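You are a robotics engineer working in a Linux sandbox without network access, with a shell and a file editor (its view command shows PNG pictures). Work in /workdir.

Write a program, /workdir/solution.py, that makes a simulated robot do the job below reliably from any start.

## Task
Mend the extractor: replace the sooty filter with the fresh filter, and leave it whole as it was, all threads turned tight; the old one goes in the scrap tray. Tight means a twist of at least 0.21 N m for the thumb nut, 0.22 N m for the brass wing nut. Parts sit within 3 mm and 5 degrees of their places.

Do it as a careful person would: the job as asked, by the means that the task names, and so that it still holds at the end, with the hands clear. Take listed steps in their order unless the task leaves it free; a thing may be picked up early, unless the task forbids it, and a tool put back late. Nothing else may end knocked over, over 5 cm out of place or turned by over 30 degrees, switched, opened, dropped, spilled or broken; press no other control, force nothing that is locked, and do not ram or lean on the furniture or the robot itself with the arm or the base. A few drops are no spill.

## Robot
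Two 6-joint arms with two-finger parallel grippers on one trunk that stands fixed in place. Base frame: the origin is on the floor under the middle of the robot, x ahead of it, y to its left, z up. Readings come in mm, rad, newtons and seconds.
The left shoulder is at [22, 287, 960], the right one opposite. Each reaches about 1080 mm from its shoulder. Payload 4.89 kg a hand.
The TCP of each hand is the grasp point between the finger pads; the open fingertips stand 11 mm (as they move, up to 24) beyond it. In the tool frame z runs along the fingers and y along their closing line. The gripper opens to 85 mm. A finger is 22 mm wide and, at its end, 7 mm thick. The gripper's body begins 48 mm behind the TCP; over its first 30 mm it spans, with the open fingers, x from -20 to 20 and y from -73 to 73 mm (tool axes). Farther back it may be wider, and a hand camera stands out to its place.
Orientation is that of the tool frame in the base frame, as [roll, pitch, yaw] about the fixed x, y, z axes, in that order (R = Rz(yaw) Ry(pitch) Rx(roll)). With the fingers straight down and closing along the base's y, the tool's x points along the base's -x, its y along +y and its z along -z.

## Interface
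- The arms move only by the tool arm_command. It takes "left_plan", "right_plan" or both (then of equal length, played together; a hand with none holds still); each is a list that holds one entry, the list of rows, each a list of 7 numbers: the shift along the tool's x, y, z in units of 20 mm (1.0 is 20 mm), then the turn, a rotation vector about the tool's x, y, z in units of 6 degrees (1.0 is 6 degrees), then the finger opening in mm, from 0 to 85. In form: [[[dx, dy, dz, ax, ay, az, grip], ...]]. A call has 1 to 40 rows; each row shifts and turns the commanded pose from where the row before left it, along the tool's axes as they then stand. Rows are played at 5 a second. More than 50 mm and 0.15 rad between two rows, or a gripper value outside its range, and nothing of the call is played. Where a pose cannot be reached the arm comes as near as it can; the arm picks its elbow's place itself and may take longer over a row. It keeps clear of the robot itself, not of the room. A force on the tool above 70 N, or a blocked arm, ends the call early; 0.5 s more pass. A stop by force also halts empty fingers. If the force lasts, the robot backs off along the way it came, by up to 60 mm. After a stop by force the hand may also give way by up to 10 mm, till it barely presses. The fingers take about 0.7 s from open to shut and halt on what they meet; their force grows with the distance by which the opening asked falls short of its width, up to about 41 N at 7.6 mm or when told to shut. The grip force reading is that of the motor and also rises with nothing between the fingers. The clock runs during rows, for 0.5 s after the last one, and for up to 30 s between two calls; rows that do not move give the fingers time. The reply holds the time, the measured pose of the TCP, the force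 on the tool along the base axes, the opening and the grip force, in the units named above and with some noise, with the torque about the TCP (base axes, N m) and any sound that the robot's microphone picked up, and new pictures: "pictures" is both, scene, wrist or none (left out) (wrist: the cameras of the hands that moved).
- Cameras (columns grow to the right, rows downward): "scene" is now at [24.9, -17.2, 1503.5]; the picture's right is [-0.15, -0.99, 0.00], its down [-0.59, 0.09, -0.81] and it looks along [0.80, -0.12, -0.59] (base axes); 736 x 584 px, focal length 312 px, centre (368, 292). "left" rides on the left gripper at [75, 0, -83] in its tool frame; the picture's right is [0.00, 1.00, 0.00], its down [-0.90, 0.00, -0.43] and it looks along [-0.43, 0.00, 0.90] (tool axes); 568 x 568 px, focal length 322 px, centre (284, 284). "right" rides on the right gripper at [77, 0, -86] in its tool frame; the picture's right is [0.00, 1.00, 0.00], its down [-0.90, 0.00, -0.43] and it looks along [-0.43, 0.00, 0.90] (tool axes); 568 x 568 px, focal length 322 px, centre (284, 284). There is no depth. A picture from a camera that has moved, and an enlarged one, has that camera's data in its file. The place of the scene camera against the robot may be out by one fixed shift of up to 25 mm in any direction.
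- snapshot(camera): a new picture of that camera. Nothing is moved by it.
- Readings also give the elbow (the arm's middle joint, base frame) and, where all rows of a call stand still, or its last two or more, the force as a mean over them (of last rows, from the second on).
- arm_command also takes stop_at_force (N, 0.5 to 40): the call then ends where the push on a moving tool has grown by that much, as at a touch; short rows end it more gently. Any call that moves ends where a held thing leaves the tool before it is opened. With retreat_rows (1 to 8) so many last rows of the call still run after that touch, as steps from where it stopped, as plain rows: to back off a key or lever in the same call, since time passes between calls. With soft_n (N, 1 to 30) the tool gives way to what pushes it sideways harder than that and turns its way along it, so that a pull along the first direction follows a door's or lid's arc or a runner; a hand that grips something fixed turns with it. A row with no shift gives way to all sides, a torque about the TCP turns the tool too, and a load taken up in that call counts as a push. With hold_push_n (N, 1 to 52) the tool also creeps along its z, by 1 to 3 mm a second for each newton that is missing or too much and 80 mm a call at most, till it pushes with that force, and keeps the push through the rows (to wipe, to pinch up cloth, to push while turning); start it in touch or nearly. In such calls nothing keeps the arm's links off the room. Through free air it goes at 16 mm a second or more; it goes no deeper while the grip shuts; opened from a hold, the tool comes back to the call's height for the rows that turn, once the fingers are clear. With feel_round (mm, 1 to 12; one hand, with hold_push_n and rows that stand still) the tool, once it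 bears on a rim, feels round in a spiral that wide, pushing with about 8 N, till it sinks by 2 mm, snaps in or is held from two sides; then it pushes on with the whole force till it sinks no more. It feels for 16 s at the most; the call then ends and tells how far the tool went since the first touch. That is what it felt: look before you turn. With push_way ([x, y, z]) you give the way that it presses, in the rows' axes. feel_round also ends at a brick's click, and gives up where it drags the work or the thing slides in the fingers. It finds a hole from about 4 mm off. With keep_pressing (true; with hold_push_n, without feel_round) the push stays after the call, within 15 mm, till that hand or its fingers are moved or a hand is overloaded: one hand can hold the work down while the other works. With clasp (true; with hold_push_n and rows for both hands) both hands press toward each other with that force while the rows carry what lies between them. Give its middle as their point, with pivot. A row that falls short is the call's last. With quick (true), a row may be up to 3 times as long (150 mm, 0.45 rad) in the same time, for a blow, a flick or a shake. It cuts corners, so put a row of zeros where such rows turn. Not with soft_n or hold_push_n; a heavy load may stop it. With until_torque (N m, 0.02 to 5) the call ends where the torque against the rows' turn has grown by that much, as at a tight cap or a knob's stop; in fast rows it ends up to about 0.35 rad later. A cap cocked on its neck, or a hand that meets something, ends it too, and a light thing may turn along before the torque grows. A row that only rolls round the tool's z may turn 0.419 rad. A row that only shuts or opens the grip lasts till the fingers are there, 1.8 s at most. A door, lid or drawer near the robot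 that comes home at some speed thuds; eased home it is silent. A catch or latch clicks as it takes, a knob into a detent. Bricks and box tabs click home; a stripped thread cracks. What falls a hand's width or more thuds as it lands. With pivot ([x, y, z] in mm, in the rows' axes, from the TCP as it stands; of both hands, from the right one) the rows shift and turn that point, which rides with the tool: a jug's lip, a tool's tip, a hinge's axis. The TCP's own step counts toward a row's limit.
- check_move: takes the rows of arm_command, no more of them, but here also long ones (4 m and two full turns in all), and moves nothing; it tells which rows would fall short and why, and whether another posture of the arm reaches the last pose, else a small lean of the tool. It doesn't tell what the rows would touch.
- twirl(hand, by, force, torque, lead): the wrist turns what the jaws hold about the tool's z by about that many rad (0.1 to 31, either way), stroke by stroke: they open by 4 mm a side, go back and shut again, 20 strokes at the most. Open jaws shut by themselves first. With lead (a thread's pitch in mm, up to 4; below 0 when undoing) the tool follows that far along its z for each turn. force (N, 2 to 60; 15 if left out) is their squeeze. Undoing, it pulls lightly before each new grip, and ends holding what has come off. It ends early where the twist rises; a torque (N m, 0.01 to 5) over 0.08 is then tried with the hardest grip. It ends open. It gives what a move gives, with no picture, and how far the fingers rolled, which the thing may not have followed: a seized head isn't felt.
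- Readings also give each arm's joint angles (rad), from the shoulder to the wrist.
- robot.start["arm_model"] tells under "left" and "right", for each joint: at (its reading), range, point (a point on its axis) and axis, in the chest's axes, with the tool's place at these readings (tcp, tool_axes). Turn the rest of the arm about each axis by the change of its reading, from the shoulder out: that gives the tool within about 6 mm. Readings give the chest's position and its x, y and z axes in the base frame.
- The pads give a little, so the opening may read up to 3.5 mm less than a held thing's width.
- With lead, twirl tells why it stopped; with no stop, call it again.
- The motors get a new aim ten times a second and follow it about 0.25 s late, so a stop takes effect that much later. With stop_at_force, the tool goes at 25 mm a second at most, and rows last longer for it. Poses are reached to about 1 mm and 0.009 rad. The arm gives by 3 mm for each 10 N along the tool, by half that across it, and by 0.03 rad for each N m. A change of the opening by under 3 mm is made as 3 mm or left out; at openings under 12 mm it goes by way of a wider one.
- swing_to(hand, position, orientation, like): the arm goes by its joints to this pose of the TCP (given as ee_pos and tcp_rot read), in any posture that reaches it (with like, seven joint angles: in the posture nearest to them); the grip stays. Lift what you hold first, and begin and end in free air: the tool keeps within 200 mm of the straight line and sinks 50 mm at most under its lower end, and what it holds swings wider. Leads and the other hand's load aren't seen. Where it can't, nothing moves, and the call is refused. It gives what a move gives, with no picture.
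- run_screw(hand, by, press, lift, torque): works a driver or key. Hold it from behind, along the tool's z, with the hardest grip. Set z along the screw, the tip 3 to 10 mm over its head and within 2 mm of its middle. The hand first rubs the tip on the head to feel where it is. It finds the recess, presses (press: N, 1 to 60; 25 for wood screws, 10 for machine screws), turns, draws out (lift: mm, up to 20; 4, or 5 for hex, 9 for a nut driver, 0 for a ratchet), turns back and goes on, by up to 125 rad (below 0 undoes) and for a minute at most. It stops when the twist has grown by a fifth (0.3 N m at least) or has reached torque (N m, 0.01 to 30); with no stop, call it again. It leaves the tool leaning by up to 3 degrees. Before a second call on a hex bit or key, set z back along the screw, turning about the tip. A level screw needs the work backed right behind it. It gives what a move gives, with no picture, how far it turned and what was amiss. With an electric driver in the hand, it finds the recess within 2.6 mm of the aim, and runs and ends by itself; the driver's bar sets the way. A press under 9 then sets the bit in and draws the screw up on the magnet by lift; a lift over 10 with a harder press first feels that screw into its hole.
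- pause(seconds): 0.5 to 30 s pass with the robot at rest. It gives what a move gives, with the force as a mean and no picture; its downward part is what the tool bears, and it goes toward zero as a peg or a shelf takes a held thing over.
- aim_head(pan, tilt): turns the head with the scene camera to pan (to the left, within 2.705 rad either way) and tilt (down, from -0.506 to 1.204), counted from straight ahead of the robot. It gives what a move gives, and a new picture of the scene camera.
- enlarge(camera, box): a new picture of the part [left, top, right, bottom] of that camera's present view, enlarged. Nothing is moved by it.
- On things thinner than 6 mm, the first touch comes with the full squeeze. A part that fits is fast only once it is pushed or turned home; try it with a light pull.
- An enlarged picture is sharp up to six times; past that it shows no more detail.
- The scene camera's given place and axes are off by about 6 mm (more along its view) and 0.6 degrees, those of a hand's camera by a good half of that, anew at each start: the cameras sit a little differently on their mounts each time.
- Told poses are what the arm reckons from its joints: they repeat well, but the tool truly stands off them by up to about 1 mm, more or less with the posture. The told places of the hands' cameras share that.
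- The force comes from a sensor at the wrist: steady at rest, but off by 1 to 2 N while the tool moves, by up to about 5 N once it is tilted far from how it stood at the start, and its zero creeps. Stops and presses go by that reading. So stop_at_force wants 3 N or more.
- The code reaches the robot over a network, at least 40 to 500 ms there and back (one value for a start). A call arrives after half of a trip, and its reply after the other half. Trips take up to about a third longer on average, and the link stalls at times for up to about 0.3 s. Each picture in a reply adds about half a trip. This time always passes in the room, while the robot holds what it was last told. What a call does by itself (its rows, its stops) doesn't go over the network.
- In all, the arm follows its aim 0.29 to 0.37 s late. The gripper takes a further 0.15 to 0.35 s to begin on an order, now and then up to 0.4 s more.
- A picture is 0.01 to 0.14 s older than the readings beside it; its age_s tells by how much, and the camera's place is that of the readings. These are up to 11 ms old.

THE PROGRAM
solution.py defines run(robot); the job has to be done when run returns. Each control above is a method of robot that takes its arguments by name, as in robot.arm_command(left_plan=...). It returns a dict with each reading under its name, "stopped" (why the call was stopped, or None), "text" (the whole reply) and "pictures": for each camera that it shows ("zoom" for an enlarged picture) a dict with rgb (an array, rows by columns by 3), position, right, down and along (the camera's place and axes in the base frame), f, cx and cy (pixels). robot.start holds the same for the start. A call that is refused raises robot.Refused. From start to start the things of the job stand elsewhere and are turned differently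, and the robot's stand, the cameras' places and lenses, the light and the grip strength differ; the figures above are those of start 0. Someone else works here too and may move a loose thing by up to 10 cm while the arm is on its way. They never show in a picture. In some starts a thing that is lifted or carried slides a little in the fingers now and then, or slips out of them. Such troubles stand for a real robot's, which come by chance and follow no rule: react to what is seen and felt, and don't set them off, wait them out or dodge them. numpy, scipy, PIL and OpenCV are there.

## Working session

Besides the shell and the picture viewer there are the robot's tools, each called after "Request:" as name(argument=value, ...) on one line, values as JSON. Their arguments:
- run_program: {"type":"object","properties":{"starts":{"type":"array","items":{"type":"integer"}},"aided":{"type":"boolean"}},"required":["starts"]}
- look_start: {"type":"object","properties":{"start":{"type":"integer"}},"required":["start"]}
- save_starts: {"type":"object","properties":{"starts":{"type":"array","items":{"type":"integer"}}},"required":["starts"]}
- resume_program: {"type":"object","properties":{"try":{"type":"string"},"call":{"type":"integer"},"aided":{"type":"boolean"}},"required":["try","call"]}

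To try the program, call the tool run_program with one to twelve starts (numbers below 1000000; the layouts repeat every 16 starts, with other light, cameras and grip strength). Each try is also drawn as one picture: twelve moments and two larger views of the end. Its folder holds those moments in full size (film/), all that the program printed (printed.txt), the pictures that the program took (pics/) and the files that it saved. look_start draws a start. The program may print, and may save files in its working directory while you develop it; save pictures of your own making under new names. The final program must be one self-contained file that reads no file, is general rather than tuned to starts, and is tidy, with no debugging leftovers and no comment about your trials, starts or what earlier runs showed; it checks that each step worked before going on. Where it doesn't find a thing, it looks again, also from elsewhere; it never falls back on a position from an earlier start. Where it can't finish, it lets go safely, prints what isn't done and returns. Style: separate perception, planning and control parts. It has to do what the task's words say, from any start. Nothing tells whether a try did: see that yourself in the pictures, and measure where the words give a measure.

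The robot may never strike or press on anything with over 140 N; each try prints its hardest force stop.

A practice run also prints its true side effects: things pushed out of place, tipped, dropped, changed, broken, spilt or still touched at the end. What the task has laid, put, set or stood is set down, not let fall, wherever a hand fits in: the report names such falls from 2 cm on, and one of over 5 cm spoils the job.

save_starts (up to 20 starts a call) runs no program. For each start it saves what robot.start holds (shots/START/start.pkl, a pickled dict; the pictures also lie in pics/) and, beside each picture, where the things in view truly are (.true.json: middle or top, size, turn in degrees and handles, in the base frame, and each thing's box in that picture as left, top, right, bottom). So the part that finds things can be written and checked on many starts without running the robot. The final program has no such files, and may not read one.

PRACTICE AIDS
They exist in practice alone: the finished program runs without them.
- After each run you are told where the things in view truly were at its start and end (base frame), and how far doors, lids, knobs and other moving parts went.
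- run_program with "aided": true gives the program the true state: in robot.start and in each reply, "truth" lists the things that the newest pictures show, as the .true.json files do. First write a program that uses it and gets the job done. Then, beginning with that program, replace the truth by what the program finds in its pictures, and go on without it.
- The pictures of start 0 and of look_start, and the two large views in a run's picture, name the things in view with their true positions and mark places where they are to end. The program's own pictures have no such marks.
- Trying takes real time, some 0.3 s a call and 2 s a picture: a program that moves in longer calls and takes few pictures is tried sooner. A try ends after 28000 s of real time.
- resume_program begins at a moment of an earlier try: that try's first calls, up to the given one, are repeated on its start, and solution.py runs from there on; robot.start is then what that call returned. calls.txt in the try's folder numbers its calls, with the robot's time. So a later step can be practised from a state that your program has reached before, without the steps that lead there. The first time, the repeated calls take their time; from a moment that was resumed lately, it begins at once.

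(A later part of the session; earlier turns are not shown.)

```bash
cd /workdir && cat src/p3_planning.py src/p4_control.py
```

```text
# =============================================================================
# Planning
# =============================================================================

SIDES = {'left': 1, 'right': -1}
UPPER_ARM, FOREARM, WRIST_LINK, HAND_LENGTH, WRIST_OFFSET, LINK_RADIUS = 425, 392, 100, 242, 134, 60
BACK_OFF = 50
HEADROOM = 14
CRUISE = FILTER_HEIGHT + 20  # over the bench, where someone may have moved things
LEANS = np.array([0, 8, 15, 22, 30, -20, -30, -42, -55, -63]) * DEG


def tool_axes(head, lean=0.0):
    """Fingers down, the camera towards `head`, and the hand leaning by `lean` to the camera's side."""
    return turn(Z, head) @ np.diag([1.0, -1.0, -1.0]) @ turn(Y, -lean)


def head_of(tool):
    return np.arctan2(tool[0, 1], -tool[1, 1])


def arm_base(side):
    return np.array([60.0, 420.0 * SIDES[side], 960.0])


def home(side):
    return pose((350, 450 * SIDES[side], 1260), tool_axes(np.pi))


def backed(tool, distance=BACK_OFF):
    return tool @ pose(-distance * Z)


def grip_on(kind, lean):
    """The tool's pose in the frame of a held part, with the camera over the part's x axis."""
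    axes, low_side = tool_axes(0, lean), 1 if lean >= 0 else -1
    corner = (low_side * min(11 * np.cos(lean), 3 / max(np.tan(abs(lean)), 0.01)), 0, kind.floor)
    return pose(corner - axes @ (11 * low_side, 0, fingertip(kind.width)), axes)


def postures(side, tools, least_bend=0.3):
    """For tool poses: how awkward the arm is there (infinite out of reach), and points along its links."""
    along = tools[:, :3, 2]
    wrist = tools[:, :3, 3] - HAND_LENGTH * along - arm_base(side)
    far = np.maximum(np.hypot(wrist[:, 0], wrist[:, 1]), WRIST_OFFSET)
    azimuth = np.arctan2(wrist[:, 1], wrist[:, 0]) + SIDES[side] * np.arcsin(WRIST_OFFSET / far)
    out = np.c_[np.cos(azimuth), np.sin(azimuth), 0 * azimuth]
    normal = np.cross(Z, out)
    across = np.cross(along, normal)
    sine = np.linalg.norm(across, axis=1)
    across /= np.maximum(sine, 1e-9)[:, None]
    joint = wrist - WRIST_LINK * across
    ahead, up = np.sum(joint * out, 1), joint[:, 2]
    bend = np.arccos(np.clip((ahead ** 2 + up ** 2 - UPPER_ARM ** 2 - FOREARM ** 2) / (2 * UPPER_ARM * FOREARM), -1, 1))
    shoulder = np.arctan2(ahead, up) - np.arctan2(FOREARM * np.sin(bend), UPPER_ARM + FOREARM * np.cos(bend))
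    roll = np.arccos(np.clip(-np.sum(across * tools[:, :3, 0], 1), -1, 1))
    reachable = (far > 230) & (bend > least_bend) & (bend < 2.6) & (sine > 0.3) & (roll < 3.0 - least_bend / 4)
    elbow = UPPER_ARM * (np.sin(shoulder)[:, None] * out + np.cos(shoulder)[:, None] * Z)
    forearm_end = joint + SIDES[side] * WRIST_OFFSET * normal
    links = [wrist, joint] + [forearm_end + share * (elbow - forearm_end) for share in (0, 0.2, 0.4, 0.6, 0.8, 1)]
    strain = 0.3 * roll + 1.5 * np.maximum(0.8 - bend, 0)
    return np.where(reachable, strain, np.inf), np.stack(links, 1) + arm_base(side)


def clearances(bodies, side, tools, opening, limit, load=None, gripping=False, least_bend=0.3):
    """For tool poses the least gap, up to a limit, between the arm and the bodies; minus infinity out of reach.

    When `gripping`, the fingertips may come six times nearer than the rest.
    """
    strain, links = postures(side, tools, least_bend)
    gaps, inside = np.full(len(tools), -np.inf), np.isfinite(strain)
    points = hand_shape(opening).skin
    weights = np.where(gripping & (points[:, 2] > fingertip(opening) - 14), 6.0, 1.0)
    if load:
        points = np.vstack([points, apply(load.pose, load.shape.skin)])
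        weights = np.r_[weights, np.ones(len(load.shape.skin))]
    bodies = [*bodies, Body(RESTING_HAND, home(next(other for other in SIDES if other != side)))]
    if inside.any():
        points = tools[inside, :3].transpose(1, 0, 2) @ np.c_[points, np.ones(len(points))].T
        hand_gaps = reduce(np.minimum, (body.nearness(points, limit) for body in bodies)) * weights
        link_gaps = reduce(np.minimum, (body.distance(links[inside]) for body in bodies)) - LINK_RADIUS
        gaps[inside] = np.minimum(hand_gaps.min(1), link_gaps.min(1))
    return gaps


def line(start, end, step=30.0, turn_step=0.12, long_way=False):
    """Tool poses in even steps after `start` up to `end`."""
    heads = head_of(start), head_of(end)
    swing = wrap(heads[1] - heads[0])
    swing -= long_way * 2 * np.pi * np.sign(swing)
    first, last = (turn(Z, -head) @ T[:3, :3] for head, T in zip(heads, (start, end)))
    lean = Rotation.from_matrix(last @ first.T).as_rotvec()
    count = int(max(gap_between(start, end) / step, np.linalg.norm(lean + swing * Z) / turn_step)) + 1
    return [pose(start[:3, 3] + share * (end[:3, 3] - start[:3, 3]),
                 turn(Z, heads[0] + share * swing) @ turn(lean, share) @ first)
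            for share in np.arange(1, count + 1) / count]


def plan_route(world, side, start, end, opening, load=None):
    """Tool poses that lead from start to end, clear of all things: straight, or up, across and down."""
    def over(T, height):
        ways = [way * (1, 1, 0) for way in (arm_base(side) - place_of(T), place_of(T) - place_of(world.housing.pose))]
        inward, outward = (way / max(np.linalg.norm(way), 1) for way in ways)
        return [shifted(T, (height - T[2, 3]) * Z + pull) for pull in (0, 70 * inward, 160 * inward, 40 * outward)]

    def gaps_at(tools):
        return clearances(bodies, side, np.array(tools), opening, 22, load, least_bend=0.12)

    def is_clear(first, last, long_way, margin):
        key = (first.tobytes(), last.tobytes(), long_way)
        if key not in checked:
            tools = np.array(line(first, last, 15, 0.06, long_way))
            checked[key] = tools, gaps_at(tools) if np.isfinite(postures(side, tools, 0.12)[0]).all() else -np.inf
        tools, gaps = checked[key]
        eased = [gap - 2 + (margin - 6) / 100 * np.linalg.norm(tools[:, :3, 3] - T[:3, 3], axis=1)
                 for T, gap in zip((start, end), end_gaps)]
        return np.all(gaps >= np.minimum(margin, np.minimum(*eased)))

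    bodies, checked = world.obstacles(), {}
    end_gaps = np.maximum(gaps_at([start, end]), 0)
    carried = np.vstack([hand_shape(opening).skin] + ([apply(load.pose, load.shape.skin)] if load else []))
    cruise = world.bench_height + CRUISE - min((carried @ T[2, :3]).min() for T in (start, end))
    low, top = sorted((start[2, 3], end[2, 3]))
    routes = [[start, end]] if low > cruise or gap_between(start, end) < 30 else []
    routes += [[start, *corners, end] for height in max(top, cruise) + np.array([0, 40, 80, 130, 190, 260])
               for corners in itertools.product(over(start, height), over(end, height))]
    routes.sort(key=lambda corners: sum(map(gap_between, corners, corners[1:])))
    for margin, long_way, corners in itertools.product((20, 8), (False, True), routes):
        legs = [(a, b, long_way and k == len(corners) // 2 - 1) for k, (a, b) in enumerate(zip(corners, corners[1:]))]
        if all(is_clear(*leg, margin) for leg in legs):
            return [T for a, b, long in legs for T in line(a, b, long_way=long) + [b]]
    raise Trouble(f'the {side} hand has no clear way')


def viewpoints(world, side, place, distance):
    """Tool poses that show a place to the hand's camera, easiest first."""
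    seen_at = np.array([76, 0, -84]) + distance * turn(Y, -20 * DEG)[:, 2]
    options = [(head, lean) for lean in np.array([0, 15, 30]) * DEG for head in np.arange(12) * np.pi / 6]
    tools = np.array([pose(place, tool_axes(*option)) @ pose(-seen_at) for option in options])
    cost = postures(side, tools)[0] + np.abs(options)[:, 1]
    clear = clearances(world.obstacles(), side, tools, 85, 30) >= 30
    return [tools[k] for k in np.argsort(cost) if clear[k]]


def lift_of(part, on_seat):
    """How far a part is raised before it travels."""
    return HEADROOM + (part.kind.rise if on_seat else 30)


def best_tool(world, side, part, tools, costs, lift, further_cost=lambda tool: 0, bound=np.inf):
    """The cost and index of the best tool pose at which a part can be gripped, let go and lifted."""
    bodies, kind, best = world.obstacles(but=part), part.kind, (bound, None)
    lifted = tools + (pose(lift * Z) - np.eye(4))
    costs = costs + np.max([postures(side, T)[0] for T in (tools, backed(tools), lifted)], 0)
    for k in np.argsort(costs)[:150]:
        if costs[k] >= best[0] - 0.2:
            break
        gap = np.inf
        for poses, opening in (([backed(tools[k], distance) for distance in (0, BACK_OFF / 2, BACK_OFF)], kind.opening),
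                               ([tools[k], (tools[k] + lifted[k]) / 2, lifted[k]], round(kind.width))):
            if gap >= 4:
                gap = min(gap, 12, *clearances(bodies, side, np.array(poses), opening, 12, gripping=True))
        if gap >= 4:
            best = min(best, (costs[k] + (12 - gap) / 16 + further_cost(tools[k]), k), key=lambda option: option[0])
    return best


@dataclass
class Goals:
    """Poses in which a part may be left, with a cost for each."""
    poses: np.ndarray
    costs: np.ndarray
    on_seat: bool = False


def all_round(T, count=24):
    return [T @ upright((0, 0, 0), angle) for angle in np.arange(count) * 2 * np.pi / count]


def seat_goals(world, part):
    seat = world.seat_of(part)
    poses = np.array(all_round(seat, {COWL_KIND: 1, WING_KIND: 72}.get(part.kind, 24)))
    if part.kind is not WING_KIND:
        return Goals(poses, np.zeros(len(poses)), True)
    window = plan_window(world, replace(part, pose=seat, raised=0), -1)
    holds = np.array([min(map(window.hold, yaw_of(T) - SEATING)) for T in poses])
    return Goals(poses[holds > -5 * DEG], -5 * np.minimum(holds[holds > -5 * DEG], 20 * DEG), True)


def tray_goals(world):
    return Goals(np.array(all_round(shifted(world.tray.pose, TRAY_FLOOR * Z))), np.zeros(24))


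def parking_goals(world, part, reserved=()):
    """Places on the bare bench, well away from its edge and from other things."""
    frame, shape = world.bench.frame, part.shape
    foot = shape.skin[shape.skin[:, 2] < 12]
    foot = foot[::max(1, len(foot) // 40)] * (1, 1, 0) + 8 * Z
    places = disc(420, 20)
    places = places[(places[:, 1] < -70) & (world.bench.room_at(apply(frame, places)) > 30)]
    large, found = shape.size > 60, []
    for yaw in np.array([-45, 0, 45, 90]) * DEG if large else (0,):
        points = apply(frame, places[:, None] + foot @ turn(Z, yaw).T)
        room = world.bench.room_at(points).min(1)
        gaps = np.array([body.distance(points).min(1) for body in [*world.things(but=part), *reserved]])
        from_filter = np.linalg.norm(apply(frame, places) - place_of(world.new_filter.pose), axis=1)
        cost = (np.linalg.norm(places, axis=1) / 600 - np.minimum(room, 55) / 40 - np.minimum(gaps.min(0), 70) / 40
                - np.minimum(from_filter, 300 if large else 150) / 100)
        found += [(cost[k], frame @ upright(places[k], yaw)) for k in np.flatnonzero((room > 10) & (gaps.min(0) > 12))]
    found = sorted(found, key=lambda option: option[0])[:40]
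    options = [(cost, T) for cost, spot in found for T in all_round(spot, 2 if large else 12)]
    if not options:
        raise Trouble(f'there is no room on the bench for the {part.name}')
    return Goals(np.array([T for _, T in options]), np.array([cost for cost, _ in options]))


def plan_placing(world, side, part, in_hand, goals):
    """The cost of the best goal for a part that is held so, and that goal or None."""
    tools = pose(2 * Z) @ goals.poses @ inverse(in_hand)
    cost, k = best_tool(world, side, part, tools, goals.costs - goals.costs.min(), lift_of(part, goals.on_seat))
    return cost, None if k is None else goals.poses[k]


def plan_grasp(world, part, goals):
    """The side and the tool pose with which a part is best taken to one of the goals, or None."""
    def cost_of_placing(side, tool):
        if clearances([part], side, tool[None], part.kind.opening, 4, gripping=True)[0] < 4:
            return np.inf
        return plan_placing(world, side, part, inverse(tool) @ part.pose, goals)[0]

    turns = np.array([-12, 0, 12, 168, 180, 192] if part.kind is WING_KIND else range(0, 360, 15)) * DEG
    options = np.array([(angle, lean) for lean in LEANS for angle in turns])
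    tools = np.array([part.pose @ upright((0, 0, 0), angle) @ grip_on(part.kind, lean) for angle, lean in options])
    best, bound = None, np.inf
    for side in SIDES:
        bound, k = best_tool(world, side, part, tools, 1.5 * np.abs(options[:, 1]), lift_of(part, part.state == 'seated'),
                             partial(cost_of_placing, side), bound)
        best = best if k is None else (side, tools[k])
    return best


# How far a wing nut's wings lead the fingers' closing line: with the pads flat on the hub they
# have play between two angles; held by their tips they take a twist that grows with the lead.
HUB_DRIVE, HUB_PLAY = 68 * DEG, 110 * DEG
TIP_LEAST, TIP_FIRM, TIP_MOST = -14 * DEG, 15 * DEG, 35 * DEG
SEATING = np.array([5, 35]) * DEG  # a wing nut comes tight within this range past its whole turns


@dataclass
class Window:
    """The range of headings in which a hand can turn a nut. `way` is 1 to undo it and -1 to do it up."""
    side: str
    grip: np.ndarray
    way: int
    start: float
    width: float
    entry: float = 0.0

    def tool(self, place, angle):
        """The tool's pose on a nut, at an angle from the window's start."""
        return upright(place, self.start + self.way * angle) @ self.grip

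    def wing_angle(self, yaw):
        return (self.way * (yaw - self.start - np.pi / 2) - TIP_LEAST) % np.pi + TIP_LEAST

    def hold(self, yaw):
        """How well (above 0) the hand can put a firm twist on wings that stand so."""
        angle = self.wing_angle(yaw)
        return max(min(a - TIP_FIRM, HUB_DRIVE + self.width - 6 * DEG - a) for a in (angle, angle + np.pi))

    def stroke(self, yaw, near_seat):
        """First and last angle of the next stroke on a wing nut, and where its wings will then be."""
        angle = self.wing_angle(yaw)
        if near_seat and angle + np.pi < HUB_DRIVE + self.width - 10 * DEG:
            angle += np.pi
        if angle >= TIP_MOST:
            first, last = min(max(angle - HUB_PLAY, 0), self.width), self.width
            lead = max(angle - first, HUB_DRIVE)
        else:
            first = 0 if near_seat else max(angle - 10 * DEG, 0)
            lead = angle - first
            last = min(self.width, 28 * DEG) if near_seat and lead < 4 * DEG else self.width
        return first, last, yaw + self.way * (last + lead - angle)


def longest_run(flags):
    """Start and length of the longest run of true flags round a circle."""
    best, length = (0, 0), 0
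    for k, flag in enumerate(np.r_[flags, flags]):
        length = length + 1 if flag else 0
        best = max(best, (k + 1 - length, min(length, len(flags))), key=lambda run: run[1])
    return best


def plan_window(world, nut, way, firm_yaws=()):
    """The best window in which to turn a nut; a wing nut should take a firm twist at the given yaws."""
< truncated lines 299-444 >
...se, place_of(nut.pose), angle), (raised - nut.raised) * Z), raised

    def look_at_wings(self):
        seen = look_at(self.arm.camera, self.nut, self.world.things(but=self.nut), 6)
        yaw = self.expected_yaw + (0 if seen is None else wrap(yaw_of(seen) - self.expected_yaw, np.pi))
        turned = wrap(yaw - yaw_of(self.nut.pose))
        self.count(turned)
        self.stalls = self.stalls + 1 if self.window.way * turned < 5 * DEG else 0
        if self.stalls > 2:
            raise Trouble(f'the {self.nut.name} does not turn')

    def centre_on_thread(self, first):
        """Shift the pivot the way that eases the sideways force after a stroke."""
        along, later = (turn(Z, self.window.start + self.window.way * angle)[:2, 0] for angle in (first, self.angle))
        strain = 4.0 * (np.eye(2) - np.outer(later, along))
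        step = np.linalg.solve(strain.T @ strain + 16 * np.eye(2), strain.T @ self.effort()[0][:2])
        self.pivot = self.pivot + np.clip(step, -0.7, 0.7)

    def open_and_swing(self, angle):
        if self.arm.opening == 0:
            self.arm.play([self.tool(self.angle)] * 3, self.nut.kind.opening)
        if self.swing(angle, 22 * DEG, self.nut.kind.opening, quick=True):
            raise Trouble(f'the hand met something beside the {self.nut.name}')

    def stroke(self, **options):
        """Open, go back, shut and turn. Returns whether the grip is on the nut's hub, and whether the turn was stopped."""
        arm, kind = self.arm, self.nut.kind
        arm.play([self.tool(self.angle)] * 3, kind.opening)
        self.idle_readings.append(self.reading())
        if gap_between(arm.aim, arm.pose) > 1.2:
            arm.aim = arm.pose
        first, last = 0, self.window.width
        if kind is WING_KIND:
            self.look_at_wings()
            near_seat = self.nut.raised < (0.6 if self.window.way < 0 else 0.1)
            first, last, self.expected_yaw = self.window.stroke(yaw_of(self.nut.pose), near_seat)
        self.open_and_swing(first)
        stopped = self.swing(last, 8 * DEG, 0, 3, **options)
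        if arm.width < 2 or (stopped and not options):
            raise Trouble(f'the grip on the {self.nut.name} failed')
        if kind is WING_KIND:
            self.expected_yaw -= self.window.way * (last - self.angle)
        else:
            self.count(self.window.way * (self.angle - first))
        if not stopped and abs(self.effort()[1]) < 0.15:
            self.centre_on_thread(first)
        return abs(arm.width - kind.width) < 3, bool(stopped)

    def comes_off(self):
        """Pull lightly; a nut that is off its thread stays in the hand, and is lifted clear."""
        arm, nut, tool = self.arm, self.nut, self.tool(self.angle)
        if arm.play([shifted(tool, z * Z) for z in (1, 2, 3, 4, 5, 6, 8, 10, 12)], stop_at_force=4.5):
            arm.play(line(arm.aim, tool, 2))
            return False
        arm.take(nut, arm.pose @ inverse(tool) @ upright((*self.pivot, nut.pose[2, 3]), self.expected_yaw))
        arm.play([self.tool(self.angle + share * (self.window.entry - self.angle), 12 + 10 * share)
                  for share in np.linspace(0, 1, 16)])
        return True

    def stroke_limit(self):
        return int(10 * 2 * np.pi / (0.7 * self.window.width))

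    def undo(self):
        nut = self.nut
        for _ in range(self.stroke_limit()):
            on_hub, _ = self.stroke()
            if on_hub and nut.raised > nut.kind.lead - 0.3 and self.comes_off():
                return
        raise Trouble(f'the {nut.name} does not come off')

    def nip_up(self):
        """Turn on in small steps while the nut resists, and note the twist that it bears."""
        twists = []
        while (self.nut.twist < self.nut.kind.firm and self.angle < self.window.width
               and (len(twists) < 2 or max(twists[-2:]) > 0.17)):
            self.swing(self.angle + 4 * DEG, 5 * DEG, 0, 2)
            twists.append(self.effort()[1])
            self.nut.twist = max(self.nut.twist, sum(twists[-3:]) / 3)

    def do_up(self):
        nut, hard_strokes = self.nut, 0
        for _ in range(self.stroke_limit()):
            _, stopped = self.stroke(until_torque=0.2)
            if stopped or self.effort()[1] > 0.15:
                hard_strokes += 1
                if nut.raised < 2.5:
                    self.nip_up()
            if nut.twist >= nut.kind.firm or hard_strokes == 5:
                break
        if nut.twist < nut.kind.tight + 0.05:
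            raise Trouble(f'the {nut.name} does not come tight')


class Hands:
    """What the two arms can do with the things of the world."""

    def __init__(self, robot):
        self.arms = {side: Arm(robot, side) for side in SIDES}
        self.scene = Camera(robot)
        self.world = None

    def holder_of(self, part):
        return next((arm for arm in self.arms.values() if arm.part is part), None)

    def travel(self, arm, target, opening=None):
        for other in self.arms.values():
            if other is not arm and gap_between(target, home(arm.side)) > 1:
                self.rest(other)
        width = round(max(arm.width, opening or 0))
        route = plan_route(self.world, arm.side, arm.pose, target, min(width, 85), arm.load)
        if arm.follow(route, opening) or gap_between(arm.pose, target) > 12:
            raise Trouble(f'the {arm.side} hand was held up on its way')

    def rest(self, arm):
        if gap_between(arm.pose, home(arm.side)) > 20:
            self.travel(arm, home(arm.side))

    def in_sight(self, arm, but):
        """The known things that may hide another from a hand's camera."""
        return self.world.things(but) + ([Body(arm.load.shape, arm.pose @ arm.load.pose)] if arm.load else [])

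    def vantages(self, arm, place, radius):
        """Yield one camera after another that shows the surroundings of a place."""
        yield arm.camera
        self.rest(arm)
        yield self.scene
        around = [turn(Z, angle)[:, 0] for angle in np.arange(5) * 0.4 * np.pi]
        for count, spot in enumerate([place] + [place + 0.6 * radius * way for way in around]):
            for looker in [arm] + [other for other in self.arms.values() if other is not arm and not arm.part]:
                tools = viewpoints(self.world, looker.side, spot, 340)
                if tools:
                    self.travel(looker, tools[count % min(3, len(tools))])
                    yield looker.camera
                    break

    def find(self, body, arm, radius, name):
        for camera in self.vantages(arm, body.middle, radius):
            found = hunt(camera, body, self.in_sight(arm, but=body), radius)
            if found is not None:
                return found
        raise Trouble(f'the {name} is nowhere to be seen')

    def locate(self, part, arm):
        """Find a part that has gone astray: on its seat, or on the bench near where it was last."""
        world, last = self.world, part.pose
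        seated = Body(part.shape, upright(place_of(world.seat_of(part)) + part.kind.lead * Z, yaw_of(last)))
        on_bench = Body(part.shape, upright((*last[:2, 3], world.bench_height), yaw_of(last)))
        for camera in self.vantages(arm, part.middle, 200):
            others = self.in_sight(arm, but=part)
            seen = look_at(camera, seated, others) if np.hypot(*(last - seated.pose)[:2, 3]) < 15 else None
            if seen is not None and gap_between(seen, seated.pose) < 4:
                part.pose, part.state, part.raised = seen, 'seated', part.kind.lead
                return
            seen = hunt(camera, on_bench, others, 200)
            if seen is not None:
                part.pose, part.state = seen, 'loose'
                return
        raise Trouble(f'the {part.name} is nowhere to be seen')

    def confirm(self, body, arm, name):
        """Look at a thing from where the hand is. False if it is not where it was thought to be."""
        world = self.world
        found = look_at(arm.camera, body, self.in_sight(arm, but=body))
        agrees = found is not None and gap_between(found, body.pose) < 4 and (
            body.shape.is_round or abs(wrap(yaw_of(found) - yaw_of(body.pose))) < 12 * DEG)
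        if getattr(body, 'state', None) in ('seated', 'screwed') and not agrees:
            self.confirm(world.housing, arm, 'housing')
        elif found is None:
            found = self.find(body, arm, 130, name)
        if body is world.housing:
            world.move_housing(shifted(found, (world.bench_height - found[2, 3]) * Z))
        elif found is not None:
            body.pose = found
        return agrees

    def approach(self, arm, part, grip):
        """Bring open fingers round a part, as seen now. False if the part is not where it was thought to be."""
        self.travel(arm, backed(part.pose @ grip), part.kind.opening)
        if not self.confirm(part, arm, part.name):
            return False
        arm.move(backed(part.pose @ grip, 30), 10)
        if arm.move(part.pose @ grip, 4, stop_at_force=5):
            raise Trouble(f'the fingers met something at the {part.name}')
        seen = look_at(arm.camera, part, self.world.things(but=part), 6)
        if seen is None or gap_between(seen, part.pose) > 4:
            self.draw_back(arm)
            return False
        part.pose = seen
        return True

    def draw_back(self, arm):
        arm.move(backed(arm.pose), 12)

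    def pick(self, part, goals):
        """Take a part in a grip that suits the goals, and lift it free. Returns the arm, or None if no grip suits."""
        for _ in range(5):
            plan = plan_grasp(self.world, part, goals())
            if plan is None:
                return None
            arm, grip = self.arms[plan[0]], inverse(part.pose) @ plan[1]
            if self.approach(arm, part, grip):
                break
        else:
            raise Trouble(f'the {part.name} is not found again where it was seen')
        arm.move(part.pose @ grip)
        arm.grip(0)
        if abs(arm.width - part.kind.width) > 4:
            raise Trouble(f'the grip on the {part.name} failed')
        state, tool = part.state, arm.aim
        arm.take(part, arm.pose @ inverse(grip))
        if arm.play(line(tool, shifted(tool, lift_of(part, state == 'seated') * Z), 5), stop_at_force=14):
            arm.move(tool, 4, stop_at_force=8)
            arm.let_go_of(state)
            raise Trouble(f'the {part.name} sticks')
        return arm

    def check_load(self, arm):
        seen = look_at_load(arm.camera, arm.load)
        if seen is not None:
            arm.load = Body(arm.load.shape, seen)

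    def hover(self, arm, goals, target=None):
        """Carry the held part over a goal, which lies in or on the target if one is given. Returns the goal."""
        for _ in range(4):
            choice = goals()
            _, goal = plan_placing(self.world, arm.side, arm.part, arm.load.pose, choice)
            if goal is None:
                raise Trouble(f'the {arm.side} hand cannot bring the {arm.part.name} to its place')
            above = pose(lift_of(arm.part, choice.on_seat) * Z)
            self.travel(arm, above @ goal @ inverse(arm.load.pose))
            if target:
                on_target = inverse(target.pose) @ goal
                if not self.confirm(target, arm, f'place for the {arm.part.name}'):
                    continue
                goal = target.pose @ on_target
            self.check_load(arm)
            arm.move(above @ goal @ inverse(arm.load.pose), 10)
            return goal
        raise Trouble(f'the place for the {arm.part.name} is not found again where it was seen')

    def release(self, arm, state, part_pose):
        part = arm.let_go_of(state)
        part.pose = part_pose
        arm.grip(part.kind.opening)
        self.draw_back(arm)
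        seen = look_at(arm.camera, part, self.world.things(but=part))
        if seen is None or gap_between(seen, part_pose) > 4:
            part.state = 'lost'
            raise Trouble(f'the {part.name} did not stay where it was put')
        part.pose = seen

    def set_down(self, arm, goals, target=None):
        goal, above = self.hover(arm, goals, target), arm.pose
        if abs(arm.lower(goal @ inverse(arm.load.pose), 4, 7)) > 7:
            arm.move(above, 8)
            raise Trouble(f'the {arm.part.name} found no footing')
        self.release(arm, 'loose', goal)

    def put_on(self, arm):
        """Lower the held part over its pin or pins on the extractor."""
        part, kind = arm.part, arm.part.kind
        goal, above = self.hover(arm, lambda: seat_goals(self.world, part), self.world.housing), arm.pose
        tool = goal @ inverse(arm.load.pose)
        caught = kind.lead + min((kind.rim - kind.lead) / 2 + 1, 7)
        height = arm.lower(tool, kind.rim, 5 - kind.lead)
        if caught < height < kind.rim + 6:
            arm.feel_in(6 if kind is COWL_KIND else 4)
            height = arm.pose[2, 3] - tool[2, 3]
        if not kind.lead - 5 < height < caught:
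            arm.move(shifted(arm.pose, (above - arm.pose)[2, 3] * Z), 5)
            raise Trouble(f'the {part.name} did not go on')
        part.raised = kind.lead
        self.release(arm, 'seated', shifted(goal, kind.lead * Z))

    def turner(self, nut, way):
        """Bring a hand round a nut that sits on its thread."""
        for _ in range(4):
            yaw, firm_yaws = yaw_of(nut.pose), []
            if nut.kind is WING_KIND and nut.raised < 0.5:
                firm_yaws = [yaw, yaw + way * 10 * DEG]
            elif nut.kind is WING_KIND and way < 0:
                firm_yaws = yaw - 2 * np.pi * nut.raised / PITCH - SEATING
            window = plan_window(self.world, nut, way, firm_yaws)
            arm = self.arms[window.side]
            if self.approach(arm, nut, inverse(nut.pose) @ window.tool(place_of(nut.pose), window.entry)):
                nut.state = 'screwed'
                return Turner(self.world, arm, nut, window)
        raise Trouble(f'the {nut.name} is not found on its thread')

    def unscrew(self, nut):
        turner = self.turner(nut, 1)
        turner.undo()
        return turner.arm

    def screw_tight(self, nut):
        turner = self.turner(nut, -1)
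        turner.do_up()
        turner.open_and_swing(turner.window.entry)
        self.draw_back(turner.arm)

    def open_and_leave(self, arm):
        arm.grip(arm.last_opening)
        self.draw_back(arm)

    def recover(self):
        """After a failed step: get the empty hands clear, and find what has gone astray."""
        for arm in self.arms.values():
            if not arm.part and gap_between(arm.pose, home(arm.side)) > 20:
                self.open_and_leave(arm)
        for part in self.world.parts:
            if part.state == 'lost':
                self.locate(part, min(self.arms.values(), key=lambda arm: gap_between(arm.pose, part.pose)))
```

```bash
cd /workdir && cat src/p5_job.py; cat dev/hooks.py; cat build.sh; cat dev/show.sh
```

```text
# =============================================================================
# The job
# =============================================================================

USUAL_WORK_PLACE = np.array([680.0, 0.0, 900.0])
ATTEMPTS = 6


class Job:
    def __init__(self, robot):
        self.hands = Hands(robot)
        self.world = None
        self.reserved = []
        self.troubles = (Trouble, robot.Refused)

    def find_extractor(self):
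        """Roughly, with the head camera."""
        scene = self.hands.scene
        for count, angle in enumerate(np.array([0, 0, 35, -35, 70, -70]) * DEG):
            guess = upright(turn(Z, angle) @ USUAL_WORK_PLACE)
            if count:
                scene.aim(place_of(guess))
            found = hunt(scene, Body(CLOSED_EXTRACTOR, guess), [], 400, 50)
            if found is not None:
                faces_robot = found[:2, 1] @ found[:2, 3] > 0
                return found if faces_robot else found @ upright((0, 0, 0), np.pi)
        raise Trouble('the extractor is nowhere to be seen')

    def measure_extractor(self, arm):
        """Closely, with a hand's camera, which is calibrated on the way."""
        world = self.world
        extractor = Body(CLOSED_EXTRACTOR, world.housing.pose)
        for tool in viewpoints(world, arm.side, extractor.middle, 350)[:4]:
            self.hands.travel(arm, tool, 85)
            found = hunt(arm.camera, extractor, [], 60, 20) if arm.camera.calibrate() else None
            if found is not None:
                return world.move_housing(found)
        raise Trouble(f'the {arm.side} camera does not show the extractor')

    def survey(self):
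        hands = self.hands
        for arm in hands.arms.values():
            arm.move(home(arm.side))
        rough = self.find_extractor()
        world = self.world = hands.world = World(rough)
        for arm in hands.arms.values():
            self.measure_extractor(arm)
            hands.rest(arm)
        frame = world.housing.pose
        hands.scene.shift = hands.scene.shift + place_of(frame) - place_of(rough)
        world.bench = Bench(hands.scene.view(place_of(frame), 480), frame)
        tray, world.new_filter.pose = Body(TRAY, frame), frame
        for body, name in ((tray, 'scrap tray'), (world.new_filter, 'fresh filter')):
            found = hunt(hands.scene, body, world.things(), 420)
            body.pose = hands.find(body, hands.arms['left'], 420, name) if found is None else found
            world.tray = tray
        world.new_filter.state = 'loose'
        self.reserved = [Body(COWL, parking_goals(world, world.cowl).poses[0])]

    def get(self, part, goals):
        """Have a part in a hand that can take it to one of the goals; if none can, move it to a better place first."""
        hands, world = self.hands, self.world
        arm = hands.holder_of(part) or (hands.unscrew(part) if part.state == 'screwed' else hands.pick(part, goals))
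        if arm and plan_placing(world, arm.side, part, arm.load.pose, goals())[1] is not None:
            return arm
        elsewhere = partial(parking_goals, world, part, [*self.reserved, Body(part.shape, part.pose)])
        arm = arm or hands.pick(part, elsewhere)
        if arm:
            hands.set_down(arm, elsewhere)
        raise Trouble(f'no hand could take the {part.name} straight to its place')

    def park(self, part):
        """Take a part off the extractor and set it on the bench."""
        if part is self.world.cowl:
            self.reserved = []
        if part.state != 'loose':
            goals = partial(parking_goals, self.world, part, self.reserved)
            self.hands.set_down(self.get(part, goals), goals)

    def scrap(self, part):
        if part.state != 'loose' or not self.world.is_in_tray(part):
            goals = partial(tray_goals, self.world)
            self.hands.set_down(self.get(part, goals), goals, self.world.tray)

    def fit(self, part):
        if part.state in ('loose', 'held'):
            self.hands.put_on(self.get(part, partial(seat_goals, self.world, part)))

    def tighten(self, nut):
        self.hands.screw_tight(nut)
        print(f'The {nut.name} is tight: it bore {nut.twist:.2f} N m.')

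    def plan_steps(self):
        world = self.world
        steps = [(self.park, part) for part in (*world.wing_nuts, world.cowl, world.thumb_nut, world.lid)]
        steps.append((self.scrap, world.old_filter))
        for part in (world.new_filter, world.lid, world.thumb_nut, world.cowl, *world.wing_nuts[::-1]):
            steps += [(self.fit, part)] + ([(self.tighten, part)] if part.kind.tight else [])
        return steps

    def insist(self, step, part):
        """Do a step; after trouble put things in order and try it again."""
        for attempt in range(1, ATTEMPTS + 1):
            try:
                if attempt > 1:
                    self.hands.recover()
                return step(part)
            except self.troubles as trouble:
                if attempt == ATTEMPTS:
                    raise
                print(f'Trying again: {trouble}.')

    def leave(self):
        """Set down what is still held, and take both hands away."""
        hands = self.hands
        for arm in hands.arms.values():
            with suppress(*self.troubles):
                if arm.part:
                    hands.set_down(arm, partial(parking_goals, self.world, arm.part))
                elif arm.opening == 0:
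                    hands.open_and_leave(arm)
            with suppress(*self.troubles):
                hands.rest(arm)

    def do(self):
        steps = None
        try:
            self.survey()
            steps = self.plan_steps()
            while steps:
                self.insist(*steps[0])
                steps.pop(0)
            print('The filter is replaced and the extractor is closed.')
        except self.troubles as trouble:
            left = ', '.join(f'{step.__name__} the {part.name}' for step, part in steps) if steps else 'the whole job'
            print(f'Stopped: {trouble}. Not done: {left}.')
        if self.world:
            self.leave()


def run(robot):
    Job(robot).do()


# ---- development hooks (not part of the final program) ----
import time as _time, pickle as _pickle, traceback as _tb, sys as _sys
np.set_printoptions(precision=1, suppress=True, linewidth=200)
_S = dict(clock=0, truth=[], calls=0, pics=0, t0=_time.time())
_NAMES = {id(HOUSING): ('extractor housing', 95.5), id(CLOSED_EXTRACTOR): ('intake cowl', 162), id(COWL): ('intake cowl', 86), id(FILTER): ('filter', 42.5),
          id(LID): ('filter lid', 8), id(THUMB_NUT): ('thumb nut', 9), id(WING_NUT): ('brass wing nut', 10.5), id(TRAY): ('scrap tray', 15)}
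_LOG = open('log.txt', 'w')
def _log(*a): print('%6.1f #%d' % (_S['clock'], _S['calls']), *a, file=_LOG, flush=True)
_print = print
def print(*a, **k):
    _print(*a, **k)
    if 'file' not in k: _log('>>>', *a)
def _d(T): return '%s y%.0f t%.0f' % (T[:3, 3].round(1), yaw_of(T) / DEG, tilt_of(T) / DEG)
def _t(T): return '%s h%.0f l%.0f' % (T[:3, 3].round(1), head_of(T) / DEG % 360, np.degrees(np.arcsin(-T[2, 0])))
def _err(shape, T):
    if id(shape) not in _NAMES: return ''
    name, h = _NAMES[id(shape)]
    c = apply(T, (0, 0, h))
    os_ = [o for o in _S['truth'] if o['name'].endswith(name) and 'centre' in o]
    if not os_: return 'no truth'
    o = min(os_, key=lambda o: np.linalg.norm(o['centre'] - c))
    return 'ERR %s yaw %.0f truetilt %s' % (c - o['centre'], 0 if shape.is_round else wrap(yaw_of(T) - o['yaw'] * DEG, np.pi) / DEG, o['tilt'])
class _Robot:
    def __init__(s, r): s.r = r; s.start = r.start; s.Refused = r.Refused
    def __getattr__(s, name):
        f = getattr(s.r, name)
        def g(**k):
            rep = f(**k); _S['calls'] += 1; _S['clock'] = rep.get('clock', _S['clock'])
            if rep.get('pictures'):
                _S['pics'] += 1
                t = rep.get('truth', []); _S['truth'] = t['things'] if isinstance(t, dict) else t
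            for l in rep['text'].split('\n'):
                if 'heard' in l or 'short' in l: _log('   !!', l[:150])
            if rep.get('stopped') and not ('stop_at_force' in k or 'until_torque' in k) or 'left the tool' in str(rep.get('stopped')): _log('   !! stopped', rep['stopped'][:150])
            return rep
        return g
_search = search
def search(shape, guesses, view, radius, doubt, others=()):
    r = _search(shape, guesses, view, radius, doubt, others)
    caller = _sys._getframe(1).f_code.co_name + '<' + _sys._getframe(2).f_code.co_name
    line_ = '%s %s p%d sup %.2f %s %s' % (caller, _NAMES.get(id(shape), ('pads',))[0], _S['pics'], r.support, _d(r.pose), _err(shape, r.pose))
    if 'wings' in caller: _S['wing'] = 'p%d sup %.2f y%.0f z%.1f %s' % (_S['pics'], r.support, yaw_of(r.pose) / DEG, r.pose[2, 3], _err(shape, r.pose))
    elif '<' not in caller.split('<',1)[1] and not _sys._getframe(1).f_locals.get('rough') is None or not caller.startswith('hunt'): _log('  ', line_)
    _S.setdefault('fits', []).append(dict(call=_S['calls'], caller=caller, name=_NAMES.get(id(shape), ('pads',))[0], camera=view.camera, hand=None if view.hand is None else view.hand.pose, guesses=guesses, pose=r.pose, support=r.support,
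                                          others=[(_NAMES.get(id(o.shape), ('?',))[0], o.pose) for o in others], truth=_S['truth'], radius=radius, doubt=doubt, width=_S.get('width')))
    return r
def _wrap(cls, name, before=None, after=None):
    f = getattr(cls, name)
    def g(*a, **k):
        if before: before(*a, **k)
        r = f(*a, **k)
        if after: after(r, *a, **k)
        return r
    setattr(cls, name, g)
_wrap(Camera, 'view', lambda s, *a: _S.update(width=s.arm.width if s.arm else None))
_wrap(Hands, 'travel', None, lambda r, s, arm, T, *a: _log('travel', arm.side, _t(T), 'off %.1f' % gap_between(arm.pose, T)))
_wrap(Arm, 'lower', None, lambda r, s, T, *a: _log('lower -> %.1f' % r, 'lat', (s.pose - T)[:2, 3], 'w', s.width))
_wrap(Arm, 'feel_in', lambda s, *a: _S.update(p=s.pose), lambda r, s, *a: _log('FEEL moved', (s.pose - _S['p'])[:3, 3], 'w', s.width))
def _step(s, step, p):
    _log('===', step.__name__, p.name, 'real %.0f' % (_time.time() - _S['t0']))
_wrap(Job, 'insist', _step)
def _dump(s):
    w = s.world; _S['dumps'] = _S.get('dumps', 0) + 1
    _pickle.dump(dict(housing=w.housing.pose, tray=w.tray.pose, rooms=w.bench.rooms, frame=w.bench.frame, parts=[(p.pose, p.state, p.raised, p.twist) for p in w.parts],
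        arms={k: (a.pose, a.opening, a.last_opening, a.part and a.part.name, a.load and a.load.pose, a.camera.mount, a.camera.shift) for k, a in s.arms.items()}, scene=(s.scene.mount, s.scene.shift)), open('state_%d.pkl' % _S['calls'], 'wb'))
_wrap(Job, 'insist', lambda s, *a: _dump(s.hands))
_wrap(Hands, 'recover', _dump)
_wrap(Turner, '__init__', lambda s, w, arm, nut, W: _log('window', W.side, 'start %.0f W %.0f' % (W.start / DEG, W.width / DEG), _t(arm.pose)))
_wrap(Turner, 'stroke', None, lambda r, s, **k: _log('  stroke h%.1f a%.0f w%.1f' % (s.nut.raised, s.angle / DEG, s.arm.width), 'STOP' * r[1], 'F', s.effort()[0], 'tw %.2f' % s.effort()[1], 'piv', s.pivot, 'st', s.stalls, _S.pop('wing', '')))
_wrap(Turner, 'nip_up', lambda s: _S.update(nips=[]), lambda r, s: _log('    nips', *_S.pop('nips'), '-> %.2f' % s.nut.twist))
_wrap(Turner, 'swing', None, lambda r, s, *a, **k: _S['nips'].append('%.0f:%.2f' % (s.angle / DEG, s.effort()[1])) if 'nips' in _S else None)
_wrap(Turner, 'comes_off', None, lambda r, s: _log('  pull', r))
_run = run
def run(robot):
    try: _run(_Robot(robot))
    except Exception: _tb.print_exc(file=_sys.stdout)
    _pickle.dump(_S.get('fits'), open('fits.pkl', 'wb'))
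    print('END real %.0f pics %d' % (_time.time() - _S['t0'], _S['pics']))
#!/bin/bash
cd /workdir
if [ "$1" = final ]; then cat src/p*.py > solution.py; else cat src/p*.py dev/hooks.py $@ > solution.py; fi
python -m py_compile solution.py && wc -l solution.py
#!/bin/bash
# show.sh run from to [width]
awk -v a=$2 -v b=$3 '$1>=a && $1<=b' /workdir/runs/$1/log.txt | sed 's/ truetilt 0//; s/look_at<//; s/brass //; s/ t0 / /; s/look_at_load<//; s/  */ /g; s/\[ /[/g; s/ yaw -\?0$//' | cut -c1-${4:-170}
```

```bash
cd /workdir && sed -n 1,66p src/p2_perception.py; tail -5 src/p1_geometry.py
```

```text
# =============================================================================
# Perception
# =============================================================================

class View:
    """A picture with its camera, and the hand that may hide things in it."""

    def __init__(self, picture, camera=None, hand=None):
        self.rgb = np.asarray(picture['rgb'])
        self.camera = camera_of(picture) if camera is None else camera
        self.focal, self.centre = picture['f'], np.array([picture['cx'], picture['cy']], float)
        self.extent = np.array(self.rgb.shape[1::-1])
        self.hand = hand

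    @property
    def eye(self):
        return self.camera[:3, 3]

    def project(self, points):
        """Pixel coordinates, and the size of a pixel at each point."""
        local = apply(inverse(self.camera), points)
        depth = np.maximum(local[..., 2:], 1.0)
        return self.centre + self.focal * local[..., :2] / depth, depth[..., 0] / self.focal

    def shows(self, pixels, border=3):
        return np.all((pixels > border) & (pixels < self.extent - border), -1)

    def at_height(self, pixel, height):
        ray = self.camera[:3, :3] @ np.append((np.asarray(pixel) - self.centre) / self.focal, 1)
        return self.eye + ray * (height - self.eye[2]) / ray[2]

    @cached_property
    def tones(self):
        return cv2.GaussianBlur(np.log(self.rgb.astype(np.float32) + 15), (0, 0), 1.0)

    @cached_property
    def colours(self):
        """For each colour name, how much each pixel is of that colour (0 to 1)."""
        red, green, blue = cv2.split(np.log(cv2.GaussianBlur(self.rgb.astype(np.float32), (0, 0), 1.2) + 4))
        warmth = red - blue
        woody = (warmth > 0.1) & (warmth < 0.55) & (green > np.log(100)) & (red > green)
        wood_warmth, wood_tone = (np.median(warmth[woody]), np.median(green[woody])) if woody.any() else (0.25, 5.2)

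        def above(value, level, width):
            return np.clip((value - level) / width + 0.5, 0, 1)

        found = {'teal': above(green - red, 0.18, 0.12) * above(green - blue, -0.22, 0.1),
                 'red': above(red - green, 0.5, 0.2) * above(blue - green, -0.45, 0.2),
                 'brass': above(green - blue, 0.45, 0.2),
                 'dark': above(wood_tone - green, 0.6, 0.3)}
        plain = (1 - found['teal']) * (1 - found['red']) * (1 - found['brass'])
        found['grey'] = plain * above(wood_warmth - warmth, 0.12, 0.08) * above(green, wood_tone - 1.2, 0.3)
        found['wood'] = plain * (1 - found['dark']) * above(warmth, wood_warmth - 0.12, 0.08)
        found['dark'] = plain * found['dark']
        return found

    def colour_at(self, name, points):
        pixels, _ = self.project(points)
        return pick(self.colours[name], pixels)

    def edge_maps(self, shrink):
        """Edge strength (0 to 1) for eight directions of the normal, in a shrunk picture."""
        size = np.maximum((self.extent / shrink).astype(int), 8)
        small = cv2.resize(self.tones, tuple(size), interpolation=cv2.INTER_AREA)

RESTING_HAND = Shape([Frustum(-300, 25, 95)])
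PAD_FACE = [(10.8, -27.5), (10.8, 4.3), (9.9, 7.2), (5.8, 9.3), (-5.8, 9.3), (-9.9, 7.2), (-10.8, 4.3), (-10.8, -27.5)]
OPEN_PADS = Shape([Prism(PAD_FACE, *sorted((s * inner, s * outer)), pose(axes=turn(X, np.pi / 2)))
                   for s in (-1, 1) for inner, outer in ((42.4, 43.8), (43.8, 49.0))])
```

```bash
cd /workdir && sed -n 295,330p src/p3_planning.py; sed -n 1,122p src/p4_control.py
```

```text
def plan_window(world, nut, way, firm_yaws=()):
    """The best window in which to turn a nut; a wing nut should take a firm twist at the given yaws."""
    bodies, step = world.obstacles(but=nut), 2 * DEG
    seat = place_of(nut.pose) * (1, 1, 0) + world.seat_of(nut)[2, 3] * Z
    enough = 114 * DEG if nut.kind is WING_KIND else np.pi
    best, best_worth = None, -np.inf
    for lean, side in itertools.product(sorted(LEANS, key=abs), SIDES):
        if enough - 0.3 * abs(lean) < best_worth:
            continue
        grip = grip_on(nut.kind, lean)
        tools = np.array(all_round(pose(seat), 180)) @ grip
        strain = postures(side, tools + (pose((nut.kind.lead + 4) * Z) - np.eye(4)), 0.22)[0]
        usable = np.isfinite(strain)
        for opening in (nut.kind.opening, round(nut.kind.width)):
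            usable[usable] = clearances(bodies, side, tools[usable], opening, 3, gripping=True, least_bend=0.22) >= 3
        first, count = longest_run(usable)
        kept = min(count, round(enough / step) + 1)
        if kept < 20:
            continue
        run = min(((k + np.arange(kept)) % 180 for k in range(first, first + count - kept + 1)),
                  key=lambda indices: strain[indices].max())[::way]
        window = Window(side, grip, way, run[0] * step, (kept - 1) * step)
        hold = min((window.hold(yaw) for yaw in firm_yaws), default=1)
        worth = window.width - 0.3 * abs(lean) - 0.1 * strain[run].max() + 3 * min(hold - 8 * DEG, 0)
        if worth > best_worth:
            _, k = best_tool(world, side, nut, tools[run], np.abs(np.arange(kept) - kept / 2) * step, lift_of(nut, True))
            if k is not None:
                best, best_worth, window.entry = window, worth, k * step
    if best is None:
        raise Trouble(f'no hand can turn the {nut.name}')
    return best


# =============================================================================
# Control
# =============================================================================

class Arm:
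    """One arm: its readings, its camera, what it holds, and its motions."""

    def __init__(self, robot, side):
        self.robot, self.side = robot, side
        self.opening = self.last_opening = 85
        self.part = self.load = None
        self.note(robot.start)
        self.aim = self.pose
        self.camera = Camera(robot, self)

    def note(self, reply):
        def reading(name):
            return np.array(reply[f'{self.side}_{name}'], float)

        self.pose = pose(reading('ee_pos'), Rotation.from_euler('xyz', reading('tcp_rot')).as_matrix())
        self.force = reading('mean force' if f'{self.side}_mean force' in reply else 'wrist_force')
        self.torque, self.width = reading('torque'), float(reading('grip_width'))

    def play(self, poses, opening=None, **options):
        """Pass through poses, one to a row. Returns why the robot stopped early, or None."""
        self.opening = self.opening if opening is None else opening
        self.last_opening = self.opening or self.last_opening
        for first in range(0, len(poses), 40):
            rows = []
            for T in poses[first:first + 40]:
                step = inverse(self.aim) @ T
                shift = step[:3, 3].round(1)
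                rows.append([*shift / 20, *Rotation.from_matrix(step[:3, :3]).as_rotvec() / (6 * DEG), self.opening])
                self.aim = pose(apply(self.aim, shift), T[:3, :3])
            reply = self.robot.arm_command(**{f'{self.side}_plan': [np.array(rows).tolist()]}, **options)
            self.note(reply)
            if reply['stopped'] or 'short' in reply['text'] or 'feel_round' in options:
                self.aim = self.pose
            if self.part and self.width < self.part.kind.width - 6:
                part = self.let_go_of('lost')
                raise Trouble(f'the {part.name} slipped out of the fingers')
            if reply['stopped']:
                return reply['stopped']
        return None

    def follow(self, poses, opening=None, **options):
        """Play poses from where the unloaded tool truly is, and come to rest."""
        self.aim = self.pose
        return self.play(poses + poses[-1:], opening, **options)

    def move(self, target, step=30.0, **options):
        return self.follow(line(self.pose, target, step), **options)

    def grip(self, opening):
        self.play([self.aim] * 3, opening)

    def take(self, part, part_pose):
        self.part, self.load = part, Body(part.shape, inverse(self.pose) @ part_pose)
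        part.state = 'held'

    def let_go_of(self, state):
        part = self.part
        part.pose, part.state = self.pose @ self.load.pose, state
        self.part = self.load = None
        return part

    def lower(self, tool, catch, depth):
        """Go down till a touch, slowly from the height `catch` over a pose to `depth` below it. Returns the height."""
        if self.pose[2, 3] < tool[2, 3] + catch + 8 or not self.move(shifted(tool, (catch + 5) * Z), 5, stop_at_force=8):
            if not self.move(shifted(tool, -depth * Z), 2, stop_at_force=4):
                return -np.inf
        return self.pose[2, 3] - tool[2, 3]

    def feel_in(self, width):
        """Press a held part down and feel round till it sinks over its pins."""
        self.play([self.aim] * 2, hold_push_n=6, feel_round=width, push_way=(-self.pose[2, :3]).tolist())


class Turner:
    """Turns a nut stroke by stroke, with a hand that stands round it with open fingers."""

    def __init__(self, world, arm, nut, window):
        self.world, self.arm, self.nut, self.window = world, arm, nut, window
        self.pivot, self.angle = place_of(nut.pose)[:2], window.entry
        self.idle_readings = []
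        self.expected_yaw, self.stalls = yaw_of(nut.pose), -1

    def tool(self, angle, climb=0.0):
        deeper = min(self.nut.raised, 2)
        return self.window.tool((*self.pivot, self.nut.pose[2, 3] + climb - deeper), angle)

    def swing(self, angle, step, opening, rest=0, **options):
        count = int(abs(angle - self.angle) / step) + 1
        climb = 0 if opening else self.window.way * (angle - self.angle) * PITCH / (2 * np.pi)
        poses = [self.tool(self.angle + share * (angle - self.angle), share * climb)
                 for share in np.arange(1 if opening or self.arm.opening == 0 else 0, count + 1) / count]
        stopped = self.arm.play(poses + poses[-1:] * rest, opening, **options)
        turned = self.window.way * (head_of(self.arm.pose) - self.window.start) - angle
        self.angle = angle + wrap(turned + np.pi / 2) - np.pi / 2 if stopped else angle
        return stopped

    def reading(self):
        return np.array([self.arm.force, self.arm.torque]) @ self.arm.pose[:3, :3]

    def effort(self):
        """The force on the hand, and the twist that it puts on the nut."""
        force, torque = (self.reading() - np.mean(self.idle_readings[-6:], 0)) @ self.arm.pose[:3, :3].T
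        lever = (place_of(self.arm.pose) - (*self.pivot, 0)) / 1000
        return force, -self.window.way * (torque + np.cross(lever, force))[2]

    def count(self, angle):
        """Note that the nut has turned by an angle."""
        nut = self.nut
        raised = np.clip(nut.raised + angle * PITCH / (2 * np.pi), 0, nut.kind.lead)
        nut.pose, nut.raised = shifted(swung(nut.pose, place_of(nut.pose), angle), (raised - nut.raised) * Z), raised

    def look_at_wings(self):
        seen = look_at(self.arm.camera, self.nut, self.world.things(but=self.nut), 6)
        yaw = self.expected_yaw + (0 if seen is None else wrap(yaw_of(seen) - self.expected_yaw, np.pi))
        turned = wrap(yaw - yaw_of(self.nut.pose))
```

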